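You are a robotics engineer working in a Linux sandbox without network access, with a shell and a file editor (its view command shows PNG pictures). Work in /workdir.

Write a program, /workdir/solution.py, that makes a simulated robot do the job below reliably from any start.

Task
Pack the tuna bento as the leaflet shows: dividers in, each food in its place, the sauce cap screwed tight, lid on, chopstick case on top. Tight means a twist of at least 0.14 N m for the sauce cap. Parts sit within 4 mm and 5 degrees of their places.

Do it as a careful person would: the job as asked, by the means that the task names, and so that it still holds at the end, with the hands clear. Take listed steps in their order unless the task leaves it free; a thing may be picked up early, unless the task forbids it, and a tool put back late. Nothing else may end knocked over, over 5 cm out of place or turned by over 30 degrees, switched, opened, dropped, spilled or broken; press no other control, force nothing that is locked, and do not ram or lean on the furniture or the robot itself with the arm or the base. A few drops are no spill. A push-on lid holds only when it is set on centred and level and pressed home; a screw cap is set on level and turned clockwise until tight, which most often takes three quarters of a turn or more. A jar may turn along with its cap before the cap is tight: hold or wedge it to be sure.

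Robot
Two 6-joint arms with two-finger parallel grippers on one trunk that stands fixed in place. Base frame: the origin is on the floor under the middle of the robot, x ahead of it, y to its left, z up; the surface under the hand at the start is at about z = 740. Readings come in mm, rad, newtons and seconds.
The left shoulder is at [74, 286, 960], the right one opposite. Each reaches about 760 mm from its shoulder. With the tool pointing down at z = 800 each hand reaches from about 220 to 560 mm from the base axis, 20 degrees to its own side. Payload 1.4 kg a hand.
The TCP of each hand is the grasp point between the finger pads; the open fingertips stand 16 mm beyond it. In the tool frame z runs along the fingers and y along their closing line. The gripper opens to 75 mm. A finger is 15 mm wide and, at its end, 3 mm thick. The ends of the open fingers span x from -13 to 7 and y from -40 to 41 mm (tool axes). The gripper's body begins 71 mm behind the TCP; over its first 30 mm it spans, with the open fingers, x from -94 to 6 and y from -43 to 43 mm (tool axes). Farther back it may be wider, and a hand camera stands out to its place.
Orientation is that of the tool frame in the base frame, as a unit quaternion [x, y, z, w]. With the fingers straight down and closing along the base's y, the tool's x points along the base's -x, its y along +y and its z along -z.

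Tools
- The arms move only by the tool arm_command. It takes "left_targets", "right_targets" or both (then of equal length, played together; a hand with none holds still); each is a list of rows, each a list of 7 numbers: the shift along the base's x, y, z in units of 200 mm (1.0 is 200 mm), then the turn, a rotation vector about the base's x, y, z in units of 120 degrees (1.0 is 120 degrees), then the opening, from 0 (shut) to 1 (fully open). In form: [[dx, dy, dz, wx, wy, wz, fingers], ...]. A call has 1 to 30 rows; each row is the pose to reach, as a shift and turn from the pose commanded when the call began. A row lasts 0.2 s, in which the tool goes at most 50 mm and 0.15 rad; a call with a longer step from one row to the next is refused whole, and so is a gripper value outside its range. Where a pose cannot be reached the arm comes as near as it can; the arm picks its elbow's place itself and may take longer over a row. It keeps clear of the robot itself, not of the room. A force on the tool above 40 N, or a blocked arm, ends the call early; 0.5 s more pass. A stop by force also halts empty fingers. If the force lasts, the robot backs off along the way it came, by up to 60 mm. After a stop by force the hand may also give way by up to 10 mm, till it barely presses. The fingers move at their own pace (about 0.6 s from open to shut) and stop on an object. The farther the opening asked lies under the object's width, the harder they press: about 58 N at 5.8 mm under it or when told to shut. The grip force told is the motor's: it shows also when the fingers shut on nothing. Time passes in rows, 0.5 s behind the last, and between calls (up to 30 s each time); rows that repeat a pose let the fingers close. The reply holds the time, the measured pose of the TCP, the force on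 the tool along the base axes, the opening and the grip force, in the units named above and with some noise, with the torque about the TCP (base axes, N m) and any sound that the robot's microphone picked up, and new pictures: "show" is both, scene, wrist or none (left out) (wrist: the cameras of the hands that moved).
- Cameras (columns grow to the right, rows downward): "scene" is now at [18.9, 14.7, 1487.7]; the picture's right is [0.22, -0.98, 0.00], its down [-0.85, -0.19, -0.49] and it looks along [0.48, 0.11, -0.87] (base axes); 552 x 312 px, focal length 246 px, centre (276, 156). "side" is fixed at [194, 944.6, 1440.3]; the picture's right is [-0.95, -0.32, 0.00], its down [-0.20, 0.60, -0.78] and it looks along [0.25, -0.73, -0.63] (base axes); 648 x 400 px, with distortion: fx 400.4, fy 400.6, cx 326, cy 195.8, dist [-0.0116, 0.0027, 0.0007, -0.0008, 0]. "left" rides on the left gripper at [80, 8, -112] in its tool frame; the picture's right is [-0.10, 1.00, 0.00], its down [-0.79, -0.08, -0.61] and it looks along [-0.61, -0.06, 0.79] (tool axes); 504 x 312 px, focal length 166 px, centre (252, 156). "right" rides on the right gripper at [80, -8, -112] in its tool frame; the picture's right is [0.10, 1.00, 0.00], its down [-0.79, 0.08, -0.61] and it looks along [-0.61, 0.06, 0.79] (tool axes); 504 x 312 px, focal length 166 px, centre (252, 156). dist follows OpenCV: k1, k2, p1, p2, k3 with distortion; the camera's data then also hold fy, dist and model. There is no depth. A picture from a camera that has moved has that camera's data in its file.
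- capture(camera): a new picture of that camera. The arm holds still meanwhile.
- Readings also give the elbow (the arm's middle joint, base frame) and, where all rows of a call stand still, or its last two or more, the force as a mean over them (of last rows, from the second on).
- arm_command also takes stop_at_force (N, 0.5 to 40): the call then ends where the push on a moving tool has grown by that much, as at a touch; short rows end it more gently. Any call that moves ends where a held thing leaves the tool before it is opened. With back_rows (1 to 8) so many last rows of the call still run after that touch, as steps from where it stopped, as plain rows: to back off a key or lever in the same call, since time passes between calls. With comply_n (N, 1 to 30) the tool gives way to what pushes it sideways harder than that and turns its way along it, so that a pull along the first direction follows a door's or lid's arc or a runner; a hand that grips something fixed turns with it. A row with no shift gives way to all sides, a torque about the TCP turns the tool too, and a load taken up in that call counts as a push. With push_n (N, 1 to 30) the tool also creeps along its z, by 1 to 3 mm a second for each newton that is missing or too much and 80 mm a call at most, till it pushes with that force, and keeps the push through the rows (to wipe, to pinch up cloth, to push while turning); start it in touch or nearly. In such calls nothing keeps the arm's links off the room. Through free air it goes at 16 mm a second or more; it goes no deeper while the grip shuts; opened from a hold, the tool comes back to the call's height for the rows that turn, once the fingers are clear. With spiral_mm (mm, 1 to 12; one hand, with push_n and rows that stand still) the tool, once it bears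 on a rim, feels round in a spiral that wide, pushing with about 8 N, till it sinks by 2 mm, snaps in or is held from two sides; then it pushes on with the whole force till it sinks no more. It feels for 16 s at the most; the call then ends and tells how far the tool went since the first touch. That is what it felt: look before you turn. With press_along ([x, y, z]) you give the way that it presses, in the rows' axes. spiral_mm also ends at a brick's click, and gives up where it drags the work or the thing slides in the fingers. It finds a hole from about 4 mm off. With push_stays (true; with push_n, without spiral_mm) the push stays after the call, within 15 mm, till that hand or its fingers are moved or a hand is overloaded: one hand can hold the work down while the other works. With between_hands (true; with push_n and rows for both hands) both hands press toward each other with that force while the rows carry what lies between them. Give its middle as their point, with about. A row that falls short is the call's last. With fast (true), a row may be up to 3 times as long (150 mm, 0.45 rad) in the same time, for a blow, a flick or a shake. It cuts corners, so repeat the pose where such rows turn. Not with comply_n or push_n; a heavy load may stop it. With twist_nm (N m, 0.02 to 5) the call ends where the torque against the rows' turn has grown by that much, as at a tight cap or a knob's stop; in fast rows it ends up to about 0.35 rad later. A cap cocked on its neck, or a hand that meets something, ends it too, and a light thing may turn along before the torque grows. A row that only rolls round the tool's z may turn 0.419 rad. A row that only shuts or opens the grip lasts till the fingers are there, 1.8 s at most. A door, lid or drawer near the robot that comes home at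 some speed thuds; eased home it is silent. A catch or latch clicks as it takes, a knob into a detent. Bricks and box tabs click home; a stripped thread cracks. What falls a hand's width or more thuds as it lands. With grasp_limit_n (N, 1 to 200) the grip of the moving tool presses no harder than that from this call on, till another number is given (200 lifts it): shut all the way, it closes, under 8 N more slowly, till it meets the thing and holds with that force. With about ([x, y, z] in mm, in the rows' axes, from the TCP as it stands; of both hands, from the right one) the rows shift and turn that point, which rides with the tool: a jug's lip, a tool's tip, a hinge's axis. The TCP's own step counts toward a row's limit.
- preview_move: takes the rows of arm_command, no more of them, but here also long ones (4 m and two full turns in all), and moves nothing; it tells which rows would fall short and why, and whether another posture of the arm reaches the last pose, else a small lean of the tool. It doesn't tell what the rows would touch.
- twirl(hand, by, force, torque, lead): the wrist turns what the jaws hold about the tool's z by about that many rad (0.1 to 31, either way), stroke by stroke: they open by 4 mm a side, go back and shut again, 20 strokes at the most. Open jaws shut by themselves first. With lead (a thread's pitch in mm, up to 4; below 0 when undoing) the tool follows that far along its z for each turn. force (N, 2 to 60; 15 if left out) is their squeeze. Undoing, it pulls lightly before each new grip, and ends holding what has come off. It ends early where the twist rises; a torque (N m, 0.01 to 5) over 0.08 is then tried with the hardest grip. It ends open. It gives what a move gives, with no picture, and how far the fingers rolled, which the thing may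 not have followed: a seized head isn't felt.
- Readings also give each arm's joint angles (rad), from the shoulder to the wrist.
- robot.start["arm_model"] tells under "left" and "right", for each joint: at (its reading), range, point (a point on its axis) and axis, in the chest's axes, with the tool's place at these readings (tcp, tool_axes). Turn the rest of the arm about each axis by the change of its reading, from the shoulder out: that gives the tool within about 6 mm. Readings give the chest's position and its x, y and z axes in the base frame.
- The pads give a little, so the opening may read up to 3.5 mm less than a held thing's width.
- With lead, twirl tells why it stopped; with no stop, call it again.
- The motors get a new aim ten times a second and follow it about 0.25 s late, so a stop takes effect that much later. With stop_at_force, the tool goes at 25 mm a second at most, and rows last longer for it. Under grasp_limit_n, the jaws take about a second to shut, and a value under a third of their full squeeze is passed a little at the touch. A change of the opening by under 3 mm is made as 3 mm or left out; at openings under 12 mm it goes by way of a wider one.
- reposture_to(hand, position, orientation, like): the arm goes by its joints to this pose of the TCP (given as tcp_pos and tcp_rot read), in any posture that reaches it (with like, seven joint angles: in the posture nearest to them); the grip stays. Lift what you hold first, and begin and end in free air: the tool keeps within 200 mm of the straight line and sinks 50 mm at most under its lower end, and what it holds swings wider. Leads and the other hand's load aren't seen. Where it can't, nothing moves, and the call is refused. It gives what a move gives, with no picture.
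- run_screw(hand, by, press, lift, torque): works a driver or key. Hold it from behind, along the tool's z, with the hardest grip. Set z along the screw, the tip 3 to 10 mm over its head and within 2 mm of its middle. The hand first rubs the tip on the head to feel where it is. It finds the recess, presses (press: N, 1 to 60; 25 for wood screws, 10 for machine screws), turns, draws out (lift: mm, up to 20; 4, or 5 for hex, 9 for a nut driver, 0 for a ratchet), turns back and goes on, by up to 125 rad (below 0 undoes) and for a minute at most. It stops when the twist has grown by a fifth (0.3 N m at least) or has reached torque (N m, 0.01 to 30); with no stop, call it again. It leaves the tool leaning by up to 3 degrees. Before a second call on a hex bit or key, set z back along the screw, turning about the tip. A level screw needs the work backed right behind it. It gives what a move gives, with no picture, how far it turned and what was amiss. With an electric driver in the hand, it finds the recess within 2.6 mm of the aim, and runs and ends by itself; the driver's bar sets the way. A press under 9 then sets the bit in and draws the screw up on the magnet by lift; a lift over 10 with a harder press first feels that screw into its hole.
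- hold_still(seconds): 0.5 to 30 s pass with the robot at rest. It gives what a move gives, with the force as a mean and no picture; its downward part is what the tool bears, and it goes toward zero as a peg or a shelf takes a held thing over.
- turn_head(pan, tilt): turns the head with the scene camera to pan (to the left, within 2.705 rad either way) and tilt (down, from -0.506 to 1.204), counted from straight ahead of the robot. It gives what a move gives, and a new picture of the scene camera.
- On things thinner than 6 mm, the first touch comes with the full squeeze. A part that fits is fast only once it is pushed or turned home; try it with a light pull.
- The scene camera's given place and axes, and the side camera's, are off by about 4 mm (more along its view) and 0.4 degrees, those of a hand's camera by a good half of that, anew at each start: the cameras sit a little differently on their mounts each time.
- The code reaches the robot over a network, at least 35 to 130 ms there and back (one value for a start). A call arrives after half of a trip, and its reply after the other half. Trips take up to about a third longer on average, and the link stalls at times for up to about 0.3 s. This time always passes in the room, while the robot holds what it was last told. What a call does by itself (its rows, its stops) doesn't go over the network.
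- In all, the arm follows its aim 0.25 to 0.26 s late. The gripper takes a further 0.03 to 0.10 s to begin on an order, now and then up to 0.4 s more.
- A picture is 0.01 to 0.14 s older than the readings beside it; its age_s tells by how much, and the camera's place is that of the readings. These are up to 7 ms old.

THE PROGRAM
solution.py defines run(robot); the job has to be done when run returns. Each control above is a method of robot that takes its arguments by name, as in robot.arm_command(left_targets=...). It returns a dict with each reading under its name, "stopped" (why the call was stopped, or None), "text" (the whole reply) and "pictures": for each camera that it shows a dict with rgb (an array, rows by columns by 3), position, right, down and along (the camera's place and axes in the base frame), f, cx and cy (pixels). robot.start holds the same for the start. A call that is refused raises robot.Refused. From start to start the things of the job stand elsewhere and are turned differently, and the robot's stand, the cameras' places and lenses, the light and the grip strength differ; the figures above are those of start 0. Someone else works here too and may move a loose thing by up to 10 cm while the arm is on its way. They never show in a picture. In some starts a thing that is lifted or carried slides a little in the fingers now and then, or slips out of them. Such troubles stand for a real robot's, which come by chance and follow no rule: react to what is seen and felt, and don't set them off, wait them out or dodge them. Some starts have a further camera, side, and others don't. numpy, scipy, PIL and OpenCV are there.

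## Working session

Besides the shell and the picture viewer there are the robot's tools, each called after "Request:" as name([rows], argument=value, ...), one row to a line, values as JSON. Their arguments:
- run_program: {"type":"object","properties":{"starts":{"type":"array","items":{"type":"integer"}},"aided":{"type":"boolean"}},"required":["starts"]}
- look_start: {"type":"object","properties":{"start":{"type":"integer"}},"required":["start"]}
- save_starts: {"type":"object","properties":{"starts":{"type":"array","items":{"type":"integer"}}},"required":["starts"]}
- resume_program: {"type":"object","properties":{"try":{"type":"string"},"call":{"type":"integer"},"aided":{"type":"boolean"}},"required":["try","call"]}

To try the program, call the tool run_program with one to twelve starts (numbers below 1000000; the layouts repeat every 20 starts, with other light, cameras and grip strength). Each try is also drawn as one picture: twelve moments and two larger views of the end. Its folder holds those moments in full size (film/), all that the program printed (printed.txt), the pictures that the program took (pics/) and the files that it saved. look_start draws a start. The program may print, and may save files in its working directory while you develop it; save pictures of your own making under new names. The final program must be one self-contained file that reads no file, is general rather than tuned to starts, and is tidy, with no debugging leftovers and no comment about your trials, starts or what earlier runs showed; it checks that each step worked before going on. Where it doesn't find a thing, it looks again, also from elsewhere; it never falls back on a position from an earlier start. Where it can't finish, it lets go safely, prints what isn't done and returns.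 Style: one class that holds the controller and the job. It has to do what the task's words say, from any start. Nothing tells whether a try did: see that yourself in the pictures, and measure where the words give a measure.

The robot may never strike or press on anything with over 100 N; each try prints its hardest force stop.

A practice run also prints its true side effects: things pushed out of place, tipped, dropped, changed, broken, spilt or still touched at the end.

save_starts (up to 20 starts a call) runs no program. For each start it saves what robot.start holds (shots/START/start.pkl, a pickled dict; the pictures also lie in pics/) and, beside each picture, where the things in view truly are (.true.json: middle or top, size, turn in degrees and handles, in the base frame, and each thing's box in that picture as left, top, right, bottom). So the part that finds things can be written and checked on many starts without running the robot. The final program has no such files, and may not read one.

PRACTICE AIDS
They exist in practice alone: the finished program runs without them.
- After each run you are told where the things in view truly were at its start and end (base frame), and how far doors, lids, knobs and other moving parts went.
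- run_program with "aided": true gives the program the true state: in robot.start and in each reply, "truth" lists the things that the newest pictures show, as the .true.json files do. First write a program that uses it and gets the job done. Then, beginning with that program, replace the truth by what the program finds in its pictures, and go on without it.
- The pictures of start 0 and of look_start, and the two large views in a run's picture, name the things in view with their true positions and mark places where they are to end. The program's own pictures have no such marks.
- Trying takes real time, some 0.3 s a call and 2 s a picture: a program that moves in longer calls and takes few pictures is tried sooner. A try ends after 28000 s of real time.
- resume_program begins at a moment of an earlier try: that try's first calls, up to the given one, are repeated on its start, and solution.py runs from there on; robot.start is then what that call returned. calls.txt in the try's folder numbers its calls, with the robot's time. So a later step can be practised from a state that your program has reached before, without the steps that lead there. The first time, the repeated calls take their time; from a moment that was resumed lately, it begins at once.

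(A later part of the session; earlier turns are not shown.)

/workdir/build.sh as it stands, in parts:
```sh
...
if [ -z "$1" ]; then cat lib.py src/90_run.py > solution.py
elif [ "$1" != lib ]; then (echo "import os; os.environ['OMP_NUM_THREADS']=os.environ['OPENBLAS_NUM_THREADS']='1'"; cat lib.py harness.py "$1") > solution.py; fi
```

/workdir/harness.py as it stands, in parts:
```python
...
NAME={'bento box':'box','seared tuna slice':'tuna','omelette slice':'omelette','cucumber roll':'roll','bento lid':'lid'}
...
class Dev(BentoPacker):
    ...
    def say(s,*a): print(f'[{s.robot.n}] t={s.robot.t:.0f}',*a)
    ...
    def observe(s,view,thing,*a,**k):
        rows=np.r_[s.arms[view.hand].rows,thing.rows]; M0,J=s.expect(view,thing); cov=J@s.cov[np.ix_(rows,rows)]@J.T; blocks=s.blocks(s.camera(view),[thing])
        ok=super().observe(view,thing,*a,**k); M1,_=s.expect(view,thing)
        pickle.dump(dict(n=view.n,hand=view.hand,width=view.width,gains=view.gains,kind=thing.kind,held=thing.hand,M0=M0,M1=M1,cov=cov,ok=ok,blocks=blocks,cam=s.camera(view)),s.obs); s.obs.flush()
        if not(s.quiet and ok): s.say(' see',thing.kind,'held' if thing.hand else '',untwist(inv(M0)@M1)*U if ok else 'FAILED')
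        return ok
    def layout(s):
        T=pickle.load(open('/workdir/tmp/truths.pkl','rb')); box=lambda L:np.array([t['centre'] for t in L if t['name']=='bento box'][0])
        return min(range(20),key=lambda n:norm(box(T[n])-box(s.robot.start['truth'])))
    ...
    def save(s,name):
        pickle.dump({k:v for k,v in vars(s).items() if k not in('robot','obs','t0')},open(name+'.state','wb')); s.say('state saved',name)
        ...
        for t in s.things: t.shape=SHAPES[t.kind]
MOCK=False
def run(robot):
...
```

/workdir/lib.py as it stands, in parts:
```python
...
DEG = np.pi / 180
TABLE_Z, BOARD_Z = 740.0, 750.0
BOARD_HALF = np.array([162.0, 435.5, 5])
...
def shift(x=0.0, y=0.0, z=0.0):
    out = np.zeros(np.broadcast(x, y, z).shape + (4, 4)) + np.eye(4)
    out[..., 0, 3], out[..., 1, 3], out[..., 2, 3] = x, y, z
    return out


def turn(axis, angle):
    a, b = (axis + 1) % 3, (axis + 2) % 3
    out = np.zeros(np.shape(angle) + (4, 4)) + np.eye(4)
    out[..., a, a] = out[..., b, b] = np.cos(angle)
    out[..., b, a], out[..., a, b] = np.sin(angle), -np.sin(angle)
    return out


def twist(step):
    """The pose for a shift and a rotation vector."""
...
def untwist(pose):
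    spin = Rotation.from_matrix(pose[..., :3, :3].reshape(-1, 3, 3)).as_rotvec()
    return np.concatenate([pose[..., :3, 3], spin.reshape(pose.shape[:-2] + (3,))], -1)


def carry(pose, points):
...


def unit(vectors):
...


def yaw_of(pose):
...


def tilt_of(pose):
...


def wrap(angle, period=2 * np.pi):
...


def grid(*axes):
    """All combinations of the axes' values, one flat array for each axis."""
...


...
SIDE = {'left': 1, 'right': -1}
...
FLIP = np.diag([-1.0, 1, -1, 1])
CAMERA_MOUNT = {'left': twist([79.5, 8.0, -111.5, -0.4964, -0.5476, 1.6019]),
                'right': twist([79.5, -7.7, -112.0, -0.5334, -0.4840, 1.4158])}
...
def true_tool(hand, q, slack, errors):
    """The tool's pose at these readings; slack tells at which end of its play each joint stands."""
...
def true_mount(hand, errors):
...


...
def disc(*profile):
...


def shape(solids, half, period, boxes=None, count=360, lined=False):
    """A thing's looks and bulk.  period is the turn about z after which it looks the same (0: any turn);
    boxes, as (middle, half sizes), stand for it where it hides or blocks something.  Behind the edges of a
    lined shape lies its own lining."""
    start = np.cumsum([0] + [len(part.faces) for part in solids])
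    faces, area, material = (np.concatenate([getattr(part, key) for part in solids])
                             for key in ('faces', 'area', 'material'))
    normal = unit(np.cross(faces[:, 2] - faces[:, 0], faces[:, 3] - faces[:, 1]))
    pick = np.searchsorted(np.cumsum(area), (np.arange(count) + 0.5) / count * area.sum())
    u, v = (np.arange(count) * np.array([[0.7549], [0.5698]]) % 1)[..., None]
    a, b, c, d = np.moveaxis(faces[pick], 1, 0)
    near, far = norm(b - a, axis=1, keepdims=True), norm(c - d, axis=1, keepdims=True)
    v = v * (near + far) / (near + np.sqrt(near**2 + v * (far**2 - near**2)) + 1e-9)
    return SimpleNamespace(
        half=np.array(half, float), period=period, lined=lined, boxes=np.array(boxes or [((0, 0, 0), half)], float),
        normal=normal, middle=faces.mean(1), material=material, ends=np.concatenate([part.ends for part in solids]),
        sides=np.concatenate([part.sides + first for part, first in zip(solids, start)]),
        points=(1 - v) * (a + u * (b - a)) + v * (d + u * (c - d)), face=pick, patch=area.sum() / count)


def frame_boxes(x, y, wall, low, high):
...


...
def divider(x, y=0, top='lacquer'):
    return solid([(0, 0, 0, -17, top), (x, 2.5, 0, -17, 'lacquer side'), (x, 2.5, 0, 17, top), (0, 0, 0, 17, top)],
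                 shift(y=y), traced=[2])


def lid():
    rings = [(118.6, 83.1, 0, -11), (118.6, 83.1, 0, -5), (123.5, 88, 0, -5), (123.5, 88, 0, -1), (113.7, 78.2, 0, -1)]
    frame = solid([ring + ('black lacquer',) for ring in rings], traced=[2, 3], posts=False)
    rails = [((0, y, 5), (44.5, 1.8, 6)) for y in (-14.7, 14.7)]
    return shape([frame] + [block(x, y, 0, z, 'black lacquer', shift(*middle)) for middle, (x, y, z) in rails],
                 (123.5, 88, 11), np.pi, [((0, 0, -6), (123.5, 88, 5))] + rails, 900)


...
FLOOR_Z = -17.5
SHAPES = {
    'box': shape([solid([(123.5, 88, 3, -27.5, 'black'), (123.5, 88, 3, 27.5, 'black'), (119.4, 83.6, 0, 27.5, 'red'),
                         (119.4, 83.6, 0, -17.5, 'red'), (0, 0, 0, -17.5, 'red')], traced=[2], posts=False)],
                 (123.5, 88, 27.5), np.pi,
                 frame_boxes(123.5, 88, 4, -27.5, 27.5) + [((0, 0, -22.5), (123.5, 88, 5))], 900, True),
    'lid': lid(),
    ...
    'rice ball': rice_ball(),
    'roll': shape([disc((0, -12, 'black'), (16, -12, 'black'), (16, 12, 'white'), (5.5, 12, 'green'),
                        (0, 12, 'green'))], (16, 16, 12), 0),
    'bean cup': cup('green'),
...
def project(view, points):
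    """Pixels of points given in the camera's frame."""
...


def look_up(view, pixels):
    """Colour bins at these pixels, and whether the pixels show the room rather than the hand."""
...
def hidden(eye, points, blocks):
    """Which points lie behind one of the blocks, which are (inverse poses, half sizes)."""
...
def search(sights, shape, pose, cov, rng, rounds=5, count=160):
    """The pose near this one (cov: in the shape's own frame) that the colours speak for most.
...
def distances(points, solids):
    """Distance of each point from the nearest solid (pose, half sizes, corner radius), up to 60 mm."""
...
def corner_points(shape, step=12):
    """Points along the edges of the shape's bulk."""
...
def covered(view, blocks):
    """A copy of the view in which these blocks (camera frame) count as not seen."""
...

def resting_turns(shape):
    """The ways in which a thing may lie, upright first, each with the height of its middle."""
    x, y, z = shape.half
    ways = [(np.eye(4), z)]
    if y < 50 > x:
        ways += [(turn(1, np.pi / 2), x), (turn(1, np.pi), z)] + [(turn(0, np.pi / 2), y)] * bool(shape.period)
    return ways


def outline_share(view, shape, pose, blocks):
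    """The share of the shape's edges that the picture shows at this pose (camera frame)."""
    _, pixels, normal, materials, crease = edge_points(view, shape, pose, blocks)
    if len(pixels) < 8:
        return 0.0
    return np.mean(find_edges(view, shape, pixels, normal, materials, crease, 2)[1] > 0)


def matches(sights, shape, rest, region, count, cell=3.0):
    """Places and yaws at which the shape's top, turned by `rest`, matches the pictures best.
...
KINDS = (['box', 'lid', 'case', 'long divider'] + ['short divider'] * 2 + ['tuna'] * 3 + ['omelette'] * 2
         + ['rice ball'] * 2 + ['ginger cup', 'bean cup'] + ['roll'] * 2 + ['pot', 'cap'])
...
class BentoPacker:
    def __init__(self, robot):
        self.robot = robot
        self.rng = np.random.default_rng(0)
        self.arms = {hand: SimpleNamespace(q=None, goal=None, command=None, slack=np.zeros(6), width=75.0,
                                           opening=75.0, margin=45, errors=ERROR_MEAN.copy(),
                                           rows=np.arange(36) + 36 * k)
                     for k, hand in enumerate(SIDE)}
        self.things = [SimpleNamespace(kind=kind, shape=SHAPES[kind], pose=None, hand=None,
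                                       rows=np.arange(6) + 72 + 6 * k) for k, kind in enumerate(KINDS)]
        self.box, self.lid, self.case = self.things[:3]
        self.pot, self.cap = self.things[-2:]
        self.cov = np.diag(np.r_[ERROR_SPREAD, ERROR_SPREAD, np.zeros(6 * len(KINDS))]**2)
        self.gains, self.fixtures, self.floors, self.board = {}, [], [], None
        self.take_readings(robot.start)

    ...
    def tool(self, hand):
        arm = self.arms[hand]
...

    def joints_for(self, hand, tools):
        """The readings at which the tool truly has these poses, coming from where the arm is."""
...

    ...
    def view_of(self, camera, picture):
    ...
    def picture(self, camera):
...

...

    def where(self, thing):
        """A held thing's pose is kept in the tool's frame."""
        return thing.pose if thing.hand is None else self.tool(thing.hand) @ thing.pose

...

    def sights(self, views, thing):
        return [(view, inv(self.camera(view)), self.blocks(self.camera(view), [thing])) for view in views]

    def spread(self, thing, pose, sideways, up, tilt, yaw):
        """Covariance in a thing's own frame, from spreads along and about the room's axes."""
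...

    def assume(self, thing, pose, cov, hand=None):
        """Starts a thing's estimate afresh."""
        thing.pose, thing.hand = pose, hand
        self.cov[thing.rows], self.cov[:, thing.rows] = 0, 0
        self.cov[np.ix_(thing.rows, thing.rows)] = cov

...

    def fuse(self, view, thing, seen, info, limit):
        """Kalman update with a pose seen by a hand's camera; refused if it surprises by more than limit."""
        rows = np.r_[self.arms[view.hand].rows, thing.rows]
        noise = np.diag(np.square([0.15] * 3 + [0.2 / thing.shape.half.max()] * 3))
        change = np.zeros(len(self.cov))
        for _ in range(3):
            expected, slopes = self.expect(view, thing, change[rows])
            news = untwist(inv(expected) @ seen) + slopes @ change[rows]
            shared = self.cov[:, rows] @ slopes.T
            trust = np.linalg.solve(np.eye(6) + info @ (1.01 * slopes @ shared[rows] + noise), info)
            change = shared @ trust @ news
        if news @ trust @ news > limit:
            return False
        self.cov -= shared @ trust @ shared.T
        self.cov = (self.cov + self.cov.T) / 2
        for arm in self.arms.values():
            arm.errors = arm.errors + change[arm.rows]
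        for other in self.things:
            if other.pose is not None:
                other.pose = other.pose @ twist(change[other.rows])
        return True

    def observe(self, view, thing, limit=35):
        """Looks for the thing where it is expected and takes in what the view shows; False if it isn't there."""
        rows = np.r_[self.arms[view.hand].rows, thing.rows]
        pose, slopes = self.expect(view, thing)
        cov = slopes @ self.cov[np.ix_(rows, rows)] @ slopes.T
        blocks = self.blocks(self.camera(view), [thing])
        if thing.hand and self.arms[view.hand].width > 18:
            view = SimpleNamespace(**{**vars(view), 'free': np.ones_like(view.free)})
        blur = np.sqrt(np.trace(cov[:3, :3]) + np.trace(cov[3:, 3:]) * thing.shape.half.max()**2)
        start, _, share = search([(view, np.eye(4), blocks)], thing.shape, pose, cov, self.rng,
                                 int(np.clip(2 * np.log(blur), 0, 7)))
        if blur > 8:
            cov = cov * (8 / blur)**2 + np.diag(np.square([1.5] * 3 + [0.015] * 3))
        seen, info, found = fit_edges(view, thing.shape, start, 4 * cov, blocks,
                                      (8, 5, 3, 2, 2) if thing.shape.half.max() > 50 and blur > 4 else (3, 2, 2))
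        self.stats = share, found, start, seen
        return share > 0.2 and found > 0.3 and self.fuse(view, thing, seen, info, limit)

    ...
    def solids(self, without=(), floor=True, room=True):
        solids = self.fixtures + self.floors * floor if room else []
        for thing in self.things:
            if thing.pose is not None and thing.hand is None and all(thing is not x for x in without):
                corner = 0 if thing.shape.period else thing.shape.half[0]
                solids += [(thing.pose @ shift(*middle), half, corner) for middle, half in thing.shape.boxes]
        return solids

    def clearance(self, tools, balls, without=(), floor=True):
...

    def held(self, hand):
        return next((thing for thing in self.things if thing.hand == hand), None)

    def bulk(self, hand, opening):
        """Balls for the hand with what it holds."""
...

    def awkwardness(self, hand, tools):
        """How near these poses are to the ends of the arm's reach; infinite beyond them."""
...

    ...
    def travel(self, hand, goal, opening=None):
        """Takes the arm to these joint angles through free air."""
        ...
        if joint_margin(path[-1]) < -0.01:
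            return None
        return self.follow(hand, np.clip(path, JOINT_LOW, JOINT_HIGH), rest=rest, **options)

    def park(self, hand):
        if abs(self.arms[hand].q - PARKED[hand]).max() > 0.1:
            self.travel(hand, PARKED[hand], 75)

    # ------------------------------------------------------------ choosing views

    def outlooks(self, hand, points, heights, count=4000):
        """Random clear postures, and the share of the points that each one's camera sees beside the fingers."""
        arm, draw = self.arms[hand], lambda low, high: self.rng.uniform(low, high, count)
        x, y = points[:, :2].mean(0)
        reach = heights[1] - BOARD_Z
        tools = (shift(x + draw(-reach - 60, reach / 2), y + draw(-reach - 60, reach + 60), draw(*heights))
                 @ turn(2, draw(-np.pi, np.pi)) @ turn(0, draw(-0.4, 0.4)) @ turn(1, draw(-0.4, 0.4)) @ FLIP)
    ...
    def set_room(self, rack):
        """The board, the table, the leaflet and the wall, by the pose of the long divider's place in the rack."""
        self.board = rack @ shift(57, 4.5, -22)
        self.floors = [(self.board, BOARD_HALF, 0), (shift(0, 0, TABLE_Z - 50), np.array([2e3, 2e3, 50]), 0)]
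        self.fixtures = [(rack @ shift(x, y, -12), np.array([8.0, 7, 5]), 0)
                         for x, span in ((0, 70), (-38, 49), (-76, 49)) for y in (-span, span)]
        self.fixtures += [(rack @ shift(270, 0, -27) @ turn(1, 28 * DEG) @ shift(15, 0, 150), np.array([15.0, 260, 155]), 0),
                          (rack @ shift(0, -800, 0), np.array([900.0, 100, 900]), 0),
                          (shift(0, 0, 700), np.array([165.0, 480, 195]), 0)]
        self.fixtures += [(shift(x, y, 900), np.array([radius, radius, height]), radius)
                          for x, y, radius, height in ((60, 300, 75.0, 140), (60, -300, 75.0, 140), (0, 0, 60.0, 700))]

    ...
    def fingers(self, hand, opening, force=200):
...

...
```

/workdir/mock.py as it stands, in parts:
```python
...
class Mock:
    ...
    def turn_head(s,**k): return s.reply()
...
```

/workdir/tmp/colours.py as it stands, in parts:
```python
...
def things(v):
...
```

View /workdir/tmp/all0.png

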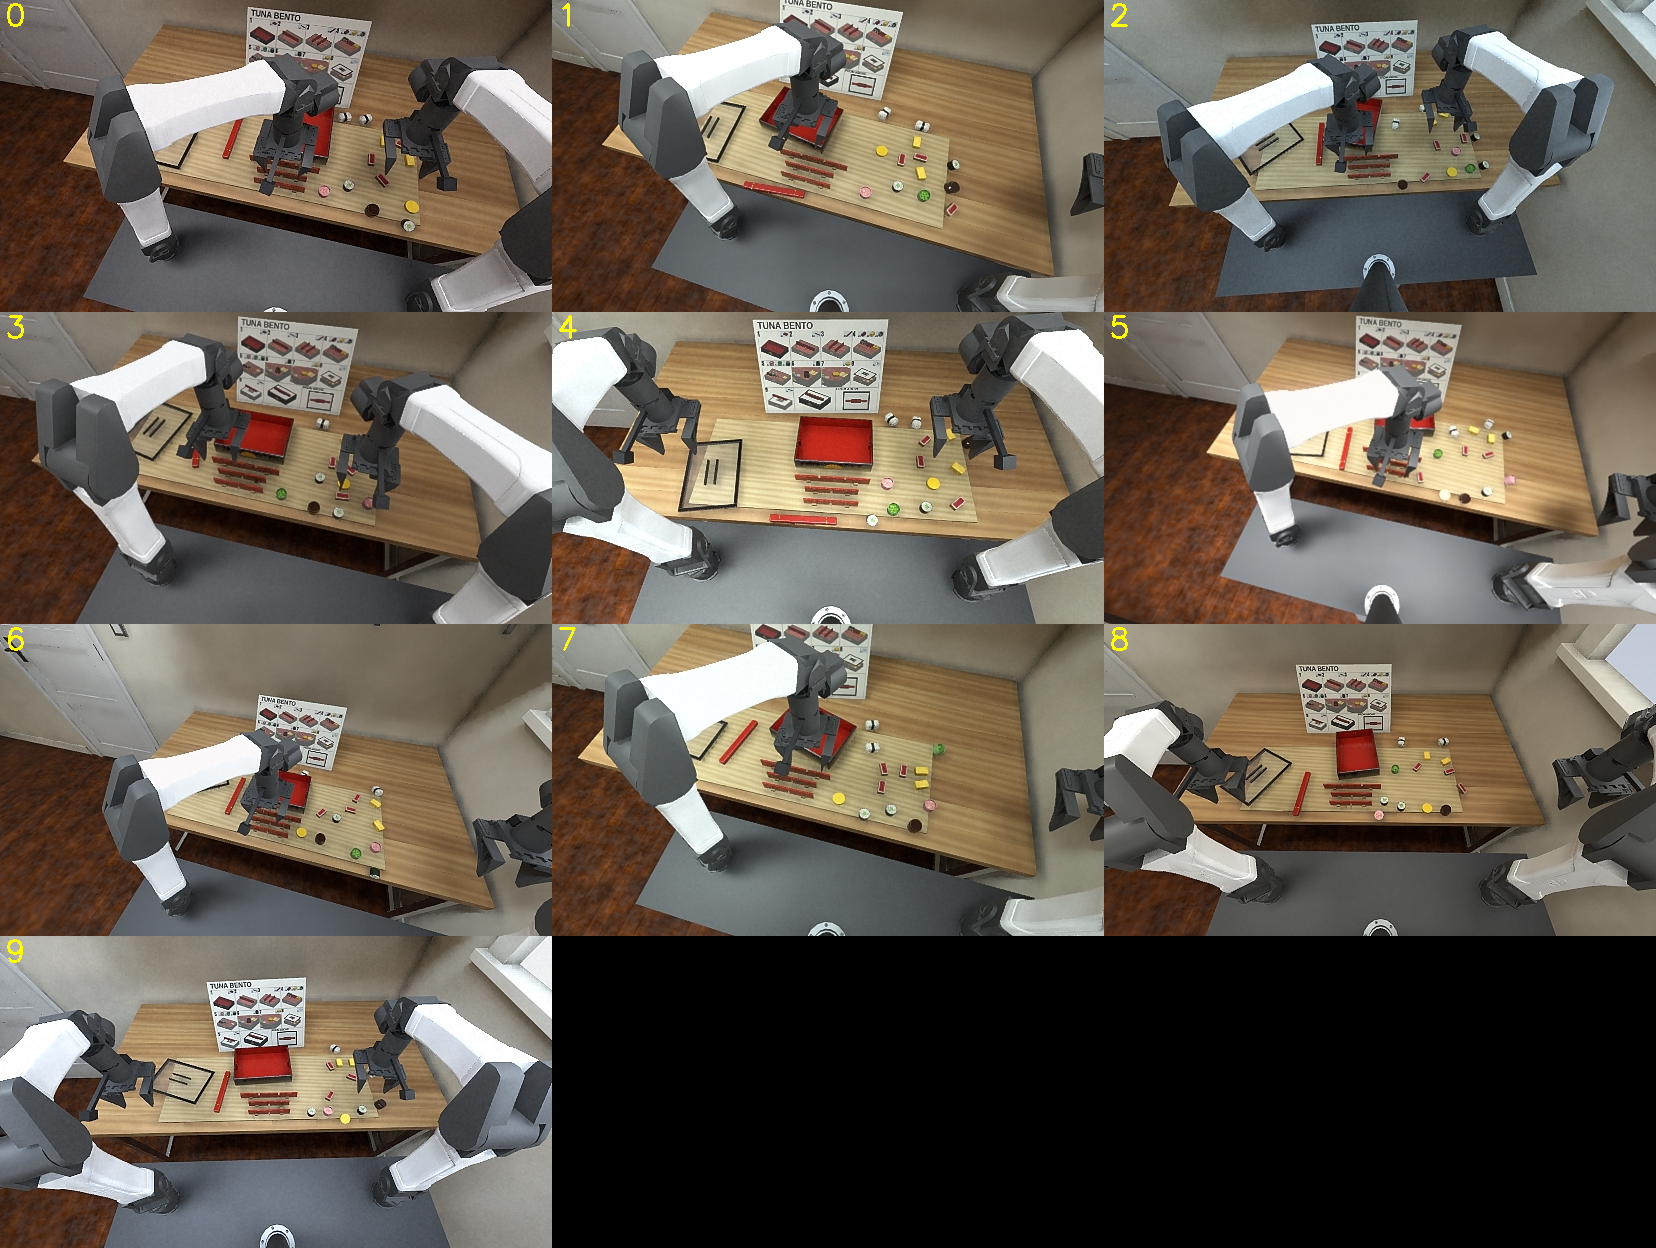

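```bash
cd /workdir && cp -r src src_ctx4 && python - <<'EOF'
import re
def sub(path, old, new, count=1):
    s=open(path).read(); assert old in s, (path, old); open(path,'w').write(s.replace(old,new) if count==0 else s.replace(old,new,count))
# shapes: see-through lid, roll alike at both ends
sub('src/10_shapes.py','''def shape(solids, half, period, boxes=None, count=360, lined=False):
    """A thing's looks and bulk.  period is the turn about z after which it looks the same (0: any turn);
    boxes, as (middle, half sizes), stand for it where it hides or blocks something.  Behind the edges of a
    lined shape lies its own lining."""''','''def shape(solids, half, period, boxes=None, count=360, lined=False, panes=()):
    """A thing's looks and bulk.  period is the turn about z after which it looks the same (0: any turn);
    boxes, as (middle, half sizes), stand for it where it hides or blocks something; panes block but don't hide.
    Behind the edges of a lined shape lies its own lining."""''')
sub('src/10_shapes.py','''        half=np.array(half, float), period=period, lined=lined, boxes=np.array(boxes or [((0, 0, 0), half)], float),
''','''        half=np.array(half, float), period=period, lined=lined, small=max(half) < 50,
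        boxes=np.array(boxes or [((0, 0, 0), half)], float), panes=np.array(panes, float),
''')
sub('src/10_shapes.py','''(123.5, 88, 11), np.pi, [((0, 0, -6), (123.5, 88, 5))] + rails, 900)''','''(123.5, 88, 11), np.pi, frame_boxes(123.5, 88, 10, -8, -1) + rails, 900,
                 panes=[((0, 0, -6), (118, 83, 5))])''')
sub('src/10_shapes.py','''disc((0, -12, 'black'), (16, -12, 'black'), (16, 12, 'white'), (5.5, 12, 'green'),
                        (0, 12, 'green'))]''','''disc((0, -12, 'green'), (5.5, -12, 'white'), (16, -12, 'black'), (16, 12, 'white'),
                        (5.5, 12, 'green'), (0, 12, 'green'))]''')
sub('src/10_shapes.py','''                 shift(y=y), traced=[2])''','''                 shift(y=y), traced=[1, 2])''')
s=open('src/17_match.py').read()
a=s.index('def resting_turns'); b=s.index('def outline_share')
s=s[:a]+'''def resting_turns(kind, tumbled):
    """The ways in which a thing may lie, upright first, each with the height of its middle.

    Things that look alike from above and below, or from all sides, have fewer ways that can be told apart.
    """
    shape = SHAPES[kind]
    x, y, z = shape.half
    ways = [(np.eye(4), z)]
    if shape.small and kind not in ('rice ball', 'cap'):
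        ways += [(turn(1, np.pi / 2), x)] + [(turn(1, np.pi), z)] * (tumbled and kind not in ('roll', 'omelette'))
    if kind.endswith('divider') and tumbled:
        ways += [(turn(0, np.pi / 2), y)]
    return ways


'''+s[b:]
open('src/17_match.py','w').write(s)
sub('src/20_class.py','''        self.things = [SimpleNamespace(kind=kind, shape=SHAPES[kind], pose=None, hand=None,
                                       rows=np.arange(6) + 72 + 6 * k) for k, kind in enumerate(KINDS)]''','''        self.things = [SimpleNamespace(kind=kind, shape=SHAPES[kind], pose=None, holder=None, doubtful=False,
                                       tumbled=False, place=None, rows=np.arange(6) + 72 + 6 * k)
                       for k, kind in enumerate(KINDS)]''')
s=open('src/25_track.py').read()
a=s.index('    def where(self'); b=s.index('    def sights(')
s=s[:a]+'''    def frame(self, holder):
        """A thing's pose is kept in the frame of what holds it: a hand, the box, or None for the room."""
        return np.eye(4) if holder is None else self.where(self.box) if holder == 'box' else self.tool(holder)

    def where(self, thing):
        return self.frame(thing.holder) @ thing.pose

    def known(self, without=()):
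        return [thing for thing in self.things if thing.pose is not None and all(thing is not x for x in without)]

    def blocks(self, frame=np.eye(4), without=()):
        """The boxes that stand for all known things but these, in this frame."""
        known = self.known(without)
        into = [shift(*-thing.shape.boxes[:, 0].T) @ inv(self.where(thing)) @ frame for thing in known]
        return (np.concatenate(into + [np.zeros((0, 4, 4))]),
                np.concatenate([thing.shape.boxes[:, 1] for thing in known] + [np.zeros((0, 3))]))

'''+s[b:]
a=s.index('    def assume(self'); b=s.index('    def fuse(')
s=s[:a]+'''    def assume(self, thing, pose, cov, holder=None):
        """Starts a thing's estimate afresh from its pose in the room."""
        thing.pose, thing.holder = inv(self.frame(holder)) @ pose, holder
        self.cov[thing.rows], self.cov[:, thing.rows] = 0, 0
        self.cov[np.ix_(thing.rows, thing.rows)] = cov

    def loosen(self, thing, sideways, up=0.0, tilt=0.0, yaw=0.0):
        self.cov[np.ix_(thing.rows, thing.rows)] += self.spread(thing, self.where(thing), sideways, up, tilt, yaw)

    def expect(self, view, thing, change=np.zeros(84)):
        """The thing's pose in the camera's frame, and its slopes by the arms' errors, the box's pose and its own."""
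        changes = change + np.vstack([np.zeros(84), 1e-5 * np.eye(84)])
        errors = {hand: arm.errors + changes[:, arm.rows] for hand, arm in self.arms.items()}
        camera = true_tool(view.hand, view.q, view.slack, errors[view.hand]) @ true_mount(view.hand, errors[view.hand])
        frame = np.eye(4)
        if thing.holder == 'box':
            frame = self.where(self.box) @ twist(changes[:, self.box.rows])
        elif thing.holder:
            arm = self.arms[thing.holder]
            frame = true_tool(thing.holder, arm.q, arm.slack, errors[thing.holder])
        poses = inv(camera) @ frame @ thing.pose @ twist(changes[:, 78:])
        return poses[0], untwist(inv(poses[0]) @ poses[1:]).T / 1e-5

'''+s[b:]
s=s.replace("rows = np.r_[self.arms[view.hand].rows, thing.rows]","rows = np.r_[:78, thing.rows]")
s=s.replace("""        for other in self.things:
            if other.pose is not None:
                other.pose = other.pose @ twist(change[other.rows])""","""        for other in self.known():
            other.pose = other.pose @ twist(change[other.rows])""")
s=s.replace("if thing.hand and self.arms","if thing.holder == view.hand and self.arms")
s=s.replace("(8, 5, 3, 2, 2) if thing.shape.half.max() > 50 and blur > 4 else (3, 2, 2))","(3, 2, 2) if thing.shape.small or blur < 4 else (8, 5, 3, 2, 2))")
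s+='''    def shown(self, view, thing):
        """The share of the thing's outline that ought to show in the view."""
        camera = self.camera(view)
        points = carry(inv(camera) @ self.where(thing), corner_points(thing.shape) * [1, 1, 0] + [0, 0, thing.shape.half[2]])
        free = look_up(view, project(view, points))[1] & (points[:, 2] > 30)
        return np.mean(free & ~hidden(np.zeros(3), points, self.blocks(camera, [thing])))

'''
open('src/25_track.py','w').write(s)
EOF
cat > src/27_find.py <<'EOF'
    # ------------------------------------------------------------ finding

    def in_box(self, point):
        return (self.box.pose is not None and self.box.holder is None
                and (abs((inv(self.box.pose) @ [*point[:2], self.box.pose[2, 3], 1])[:2]) < self.box.shape.half[:2]).all())

    def beyond_board(self, points):
        """How far these points lie outside the board's edge."""
        local = (points[..., :2] - self.board[:2, 3]) @ self.board[:2, :2]
        return (abs(local) - BOARD_HALF[:2]).max(-1)

    def resting(self, thing, pose, height):
        """The ways in which the thing may rest at about this place and turn: poses, each with its covariance."""
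        sideways, yaw = 4 + thing.shape.half.max() / 30, min(0.2, 5 / thing.shape.half.max())
        at = lambda level: shift(z=level + height - pose[2, 3]) @ pose
        flat = lambda level, up, tilt: (at(level), self.spread(thing, pose, sideways, up, tilt, yaw))
        if self.board is None or thing is self.box:
            return [flat(BOARD_Z, 3, 0.025)]
        if self.in_box(pose[:3, 3]):
            floor = self.box.pose[2, 3] + FLOOR_Z
            return [flat(floor, 1, 0.01), flat(floor + 6, 5, 0.3), flat(floor + 24, 8, 0.3)]
        beyond = self.beyond_board(pose[:3, 3])
        if not thing.shape.small:
            return [flat(BOARD_Z - 3 if beyond < 0 else TABLE_Z + 3, 3, 0.03)]
        ways = [flat(BOARD_Z, 1, 0.01)] * bool(beyond < 8) + [flat(TABLE_Z, 1, 0.01)] * bool(beyond > 6)
        if -4 < beyond < 26:
            outward = unit(self.beyond_board(pose[:3, 3] + np.eye(3)) - beyond)
            leaning = at(TABLE_Z + 5)
            leaning[:3, :3] = Rotation.from_rotvec(0.35 * np.cross([0, 0, 1], outward)).as_matrix() @ pose[:3, :3]
            axis = np.r_[0, 0, 0, np.cross([0, 0, 1], outward) @ leaning[:3, :3]]
            ways.append((leaning, self.spread(thing, leaning, sideways, 1.5, 0.04, yaw) + np.outer(axis, axis) * 0.12**2))
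        return ways

    def rated(self, sights, thing, pose, cov):
        """The best pose near this one, with how much the nearest views speak for it."""
        middle = lambda sight: (sight[1] @ pose)[:3, 3]
        shows = lambda sight: middle(sight)[2] > 30 and look_up(sight[0], project(sight[0], middle(sight)[None]))[1][0]
        near = sorted([sight for sight in sights if shows(sight) or not thing.shape.small],
                      key=lambda sight: norm(middle(sight)) / sight[0].f + 9 * (not shows(sight)))[:3]
        if not near:
            return SimpleNamespace(share=0)
        pose, area, share = search(near, thing.shape, pose, cov, self.rng)
        outline = np.mean([outline_share(view, thing.shape, to_camera @ pose, blocks) for view, to_camera, blocks in near])
        return SimpleNamespace(kind=thing.kind, pose=pose, cov=cov, share=share, outline=outline,
                               merit=area * share * outline * (0.8 if tilt_of(pose) > 1 else 1))

    def candidates(self, views, thing, region, count):
        """Where in the region (least x and y, greatest x and y) a thing of this kind may be, the likeliest first."""
        sights, found = [], []
        for view, to_camera, (into, half) in self.sights(views, thing):
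            solid = (half[:, :2].min(1) < 50) | (not thing.shape.small)
            sights.append((covered(view, (into[solid], half[solid])), to_camera, (into, half)))
        for way, (rest, height) in enumerate(resting_turns(thing.kind, thing.tumbled)):
            top = BOARD_Z + (2 * height - 2 if thing.shape.small else height)
            for match in matches(sights, thing.shape, rest, [*region, top], count):
                if not way or thing.tumbled or self.beyond_board(match[:3, 3]) > 0:
                    found += [self.rated(sights, thing, *each) for each in self.resting(thing, match, height)]
        return sorted([each for each in found if each.share > 0.15 and each.outline > 0.25], key=lambda each: -each.merit)

    def identify(self, views, things, region):
        """Gives these things the free places that suit them best in the views; returns those that got none."""
        missing, found = list(things), []
        for thing in missing:
            thing.pose, thing.holder = None, None
        for kind in sorted({thing.kind for thing in missing}):
            alike = [thing for thing in missing if thing.kind == kind]
            found += self.candidates(views, alike[0], region, len(alike) + 3)
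        for each in sorted(found, key=lambda each: -each.merit):
            thing = next((thing for thing in missing if thing.kind == each.kind), None)
            if thing is not None:
                core = carry(each.pose, corner_points(thing.shape) * 0.5)
                if distances(core, self.solids(room=False)).min() > 0:
                    inside = thing is not self.box and self.in_box(each.pose[:3, 3])
                    self.assume(thing, each.pose, each.cov, 'box' if inside else None)
                    self.noted(thing, each, found)
                    missing = [other for other in missing if other is not thing]
        return missing

    def noted(self, thing, each, found):
        pass

    def look_over(self, hand, points, heights, count):
        """Pictures that show these points from near by and from several sides."""
        self.use(hand)
        arm, views = self.arms[hand], []
        tools, shows = self.outlooks(hand, points, heights)
        eyes = (tools @ CAMERA_MOUNT[hand])[:, :3, 3]
        rays, q = points - eyes[:, None], self.joints_for(hand, tools)
        worth = shows * np.minimum(170 / norm(rays, axis=2), 1)**2 * (-2 * unit(rays)[..., 2]).clip(0, 1)
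        rays = unit(rays)
        for _ in range(3 * count):
            gain = lambda some: worth[some].sum(1) * (1 - 0.08 * abs(q[some] - arm.q).max(1))
            best = np.argsort(-gain(np.arange(len(q))))[:40]
            if len(views) == count or not worth[best].any():
                break
            blocks = self.blocks(without=[thing for thing in self.things if thing.shape.small])
            clear = self.clearance(tools[best], self.bulk(hand, 75)) > arm.margin
            worth[best] *= clear[:, None] * ~np.array([hidden(eye, points, blocks) for eye in eyes[best]])
            best = best[np.argmax(gain(best))]
            if worth[best].any() and self.travel(hand, q[best], 75):
                views.append(self.picture(hand))
                self.take_bearings(views[-1])
                worth *= np.where(worth[best] > 0, 0.6 * (1 - (rays * rays[best]).sum(2).clip(0)**6), 1)
            worth[best] = 0
        return views

    def take_bearings(self, view):
        """Whatever large things the view shows keep the arm's errors known."""
        for thing in self.known():
            if not thing.shape.small and not thing.doubtful and thing.holder is None and self.shown(view, thing) > 0.5:
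                self.observe(view, thing)

    def nearer_hand(self, point):
        return 'left' if point[1] > 0 else 'right'

    def look_for(self, thing, point, radius, count):
        """Looks for the thing within this radius of the point."""
        spots = np.c_[tuple(grid(*(np.linspace(-0.7, 0.7, 4) * radius + point[k] for k in (0, 1)), [BOARD_Z + 25]))]
        views = self.look_over(self.nearer_hand(point), spots, (800, 860 + radius / 2), count)
        if not views or self.identify(views, [thing], np.r_[point[:2] - radius, point[:2] + radius]):
            return False
        thing.doubtful = not self.observe(views[-1], thing)
        return not thing.doubtful

    def table_views(self, count):
        """Pictures of the whole working area, and that area's bounds."""
        x, y = self.board[:2, 3]
        region = np.array([x - 210, y - 560, x + 230, y + 680])
        spots = np.c_[tuple(grid(np.arange(*region[::2], 55), np.arange(*region[1::2], 55), [BOARD_Z + 15]))]
        sides = {'left': spots[:, 1] > y - 60, 'right': spots[:, 1] < y}
        return [view for hand in SIDE for view in self.look_over(hand, spots[sides[hand]], (870, 960), count)], region

    def locate(self, thing):
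        """Makes sure where a doubtful thing is: from near by, then round about, then all over the table."""
        if thing.pose is not None and not thing.doubtful:
            return
        if thing.pose is not None:
            point = self.where(thing)[:3, 3]
            if self.look_for(thing, point, 30, 2):
                return
            if not self.look_for(thing, point, 140, 3):
                thing.pose = None
        for _ in range(2):
            if thing.pose is None:
                thing.tumbled = True
                views, region = self.table_views(4)
                self.identify(views, [thing], region)
            if thing.pose is not None and self.look_for(thing, self.where(thing)[:3, 3], 30, 2):
                return
            thing.pose = None
        raise RuntimeError(f'the {thing.kind} is not to be found')

    def survey(self):
        """Finds the box and the dividers' rack from the head, learns the arms' errors there, then finds the rest."""
        for hand in SIDE:
            self.park(hand)
        rack = SimpleNamespace(kind='rack', shape=SHAPES['rack'], tumbled=False)
        for pan, tilt in ((0.1, 1.05), (0.4, 0.95), (-0.2, 0.95), (0.1, 0.8)):
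            views = [self.view_of('scene', self.robot.turn_head(pan=pan, tilt=tilt)['pictures']['scene'])]
            if not self.identify(views, [self.box], (200, -400, 800, 600)):
                racks = self.candidates(views, rack, (200, -400, 800, 600), 4)
                if racks:
                    break
        else:
            raise RuntimeError('the box and the dividers are not to be found')
        slot = shift(*racks[0].pose[:2, 3], BOARD_Z + 17) @ turn(2, wrap(yaw_of(racks[0].pose) + np.pi / 2, np.pi))
        for divider, x in zip(self.dividers, (38, 0, -38)):
            pose = slot @ shift(x) @ turn(2, np.pi / 2)
            self.assume(divider, pose, self.spread(divider, pose, 7, 0.5, 0.004, 0.025))
        self.loosen(self.box, 5, 0, 0, 0.02)
        for hand in SIDE:
            self.set_room(self.dividers[0].pose @ turn(2, -np.pi / 2))
            self.calibrate(hand)
        self.set_room(self.dividers[0].pose @ turn(2, -np.pi / 2))
        views, region = self.table_views(4)
        self.identify(views, [self.lid, self.case], region)
        self.identify(views, [thing for thing in self.things if thing.shape.small], region)
        for thing in self.known([self.box] + self.dividers):
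            thing.doubtful = not thing.shape.small or self.beyond_board(thing.pose[:3, 3]) > -8

EOF
python - <<'EOF'
def sub(path, old, new):
    s=open(path).read(); assert old in s, (path, old); open(path,'w').write(s.replace(old,new,1))
import os; os.chdir('/workdir')
sub('src/20_class.py',"""        self.box, self.lid, self.case = self.things[:3]
        self.pot, self.cap = self.things[-2:]
""","""        self.box, self.lid, self.case, *self.dividers = self.things[:6]
        self.pot, self.cap = self.things[-2:]
""")
s=open('src/30_plan.py').read()
s=s.replace('''        for thing in self.things:
            if thing.pose is not None and thing.hand is None and all(thing is not x for x in without):
                corner = 0 if thing.shape.period else thing.shape.half[0]
                solids += [(thing.pose @ shift(*middle), half, corner) for middle, half in thing.shape.boxes]
''','''        for thing in self.known(without):
            if thing.holder not in SIDE:
                pose, shape = self.where(thing), thing.shape
                corner = 0 if shape.period else shape.half[0]
                solids += [(pose @ shift(*middle), half, corner) for middle, half in [*shape.boxes, *shape.panes]]
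''').replace("if thing.hand == hand","if thing.holder == hand")
a=s.index('    # ------------------------------------------------------------ choosing views')
s=s[:a]+'''    def use(self, hand):
        """Gets the other arm out of this one's way."""
        for other in SIDE:
            if other != hand:
                self.park(other)

    # ------------------------------------------------------------ choosing views

    def outlooks(self, hand, points, heights, count=9000):
        """Random poses in reach near these points, and which points each one's camera sees beside the fingers."""
        draw = lambda low, high: self.rng.uniform(low, high, count)
        x, y, _ = points[self.rng.integers(len(points), size=count)].T
        reach = heights[1] - BOARD_Z
        tools = (shift(x + draw(-reach - 60, reach / 2), y + draw(-reach - 60, reach + 60), draw(*heights))
                 @ turn(2, draw(-np.pi, np.pi)) @ turn(0, draw(-0.4, 0.4)) @ turn(1, draw(-0.7, 0.4)) @ FLIP)
        tools = tools[self.awkwardness(hand, tools) < 1]
        seen = carry(inv(tools @ CAMERA_MOUNT[hand]), points)
        u, v = np.moveaxis(seen[..., :2] / seen[..., 2:].clip(1), -1, 0)
        return tools, (abs(u) < 1.3) & (abs(v) < 0.75) & ((v < -0.25) | (abs(u) > 0.8 + v))

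    def calibrate(self, hand, count=7):
        """Learns the arm's errors from views of the box's rim in postures that differ much."""
        self.use(hand)
        arm, visited = self.arms[hand], [self.arms[hand].q]
        for _ in range(2 * count):
            rim = carry(self.box.pose, corner_points(self.box.shape, 60))
            tools, shows = self.outlooks(hand, rim[rim[:, 2] > self.box.pose[2, 3]], (850, 1000), 14000)
            best = np.argsort(-shows.mean(1), kind='stable')[:150]
            best = best[self.clearance(tools[best], self.bulk(hand, 75)) > arm.margin]
            share = shows[best].mean(1)
            q = self.joints_for(hand, tools[best[share >= min(0.75, 0.9 * share.max(initial=0))]])
            novelty = norm((q[:, None] - np.array(visited)) * [2, 1.5, 1.5, 2, 2, 0.6], axis=2).min(1)
            goal = q[np.argmax(novelty - 0.2 * abs(q - arm.q).max(1))]
            if self.travel(hand, goal, 75):
                view = self.picture(hand)
                if self.observe(view, self.box):
                    visited.append(goal)
                    arm.margin = max(15, 45 - 8 * (len(visited) - 1))
                    for divider in self.dividers * (len(visited) > 4):
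                        if self.shown(view, divider) > 0.7:
                            self.observe(view, divider)
            if len(visited) > count:
                return
        raise RuntimeError(f'the {hand} hand does not see the box where it is expected')

'''
open('src/30_plan.py','w').write(s)
sub('src/35_hands.py',"""        self.board = rack @ shift(57, 4.5, -22)
""","""        rack = shift(*rack[:2, 3], BOARD_Z + 17) @ turn(2, yaw_of(rack))
        self.board = rack @ shift(57, 4.5, -22)
""")
s=open('harness.py').read()
s=s.replace("rows=np.r_[s.arms[view.hand].rows,thing.rows]; M0","rows=np.r_[:78,thing.rows]; M0").replace("held=thing.hand,","held=thing.holder,stats=s.stats[:2],").replace("'held' if thing.hand else ''","thing.holder or ''").replace("if ok else 'FAILED')","if ok else 'FAILED %.2f %.2f'%s.stats[:2])")
s=s.replace("MOCK=False","""    def noted(s,thing,each,found):
        if not s.quiet: s.say(' noted',thing.kind,each.pose[:3,3],'tilt %.0f share %.2f outline %.2f merit %.0f'%(tilt_of(each.pose)/DEG,each.share,each.outline,each.merit))
    def error(s,th):
        T=[t for t in s.robot.last.get('truth',[]) if NAME.get(t['name'],t['name'])==th.kind] or [t for t in s.robot.start.get('truth',[]) if NAME.get(t['name'],t['name'])==th.kind]
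        if th.pose is None: return th.kind+' MISSING'
        if not T: return ''
        P=s.where(th); t=min(T,key=lambda t:norm(t['centre']-P[:3,3])); d=P[:3,3]-t['centre']; tl=tilt_of(P)/DEG; dy=abs(wrap(yaw_of(P)-t['yaw']*DEG,np.pi))/DEG*bool(th.shape.period)
        return f"{th.kind} off {norm(d[:2]):.0f} dz {d[2]:.0f} tilt {tl:.0f}/{t['tilt']:.0f} yaw {dy:.0f}" if norm(d[:2])>8 or abs(tl-t['tilt'])>8 or(dy>6 and tl<45) else ''
MOCK=False""")
open('harness.py','w').write(s)
EOF
cat > exp/s1.py <<'EOF'
def experiment(s):
    import contextlib
    with open('log.txt','w') as f, contextlib.redirect_stdout(f): s.survey()
    s.say('layout',s.layout(),[e for e in map(s.error,s.things) if e]); s.save('survey')
    with open('log.txt','a') as f, contextlib.redirect_stdout(f):
        for th in s.things:
            if th.doubtful or th.pose is None: s.locate(th)
    s.say([e for e in map(s.error,s.things) if e],'pot tilt %.0f'%(tilt_of(s.pot.pose)/DEG)); s.save('located')
EOF
./build.sh exp/s1.py && python -c "import solution" && awk 'length>125' lib.py | wc -l
```

```text
0
```

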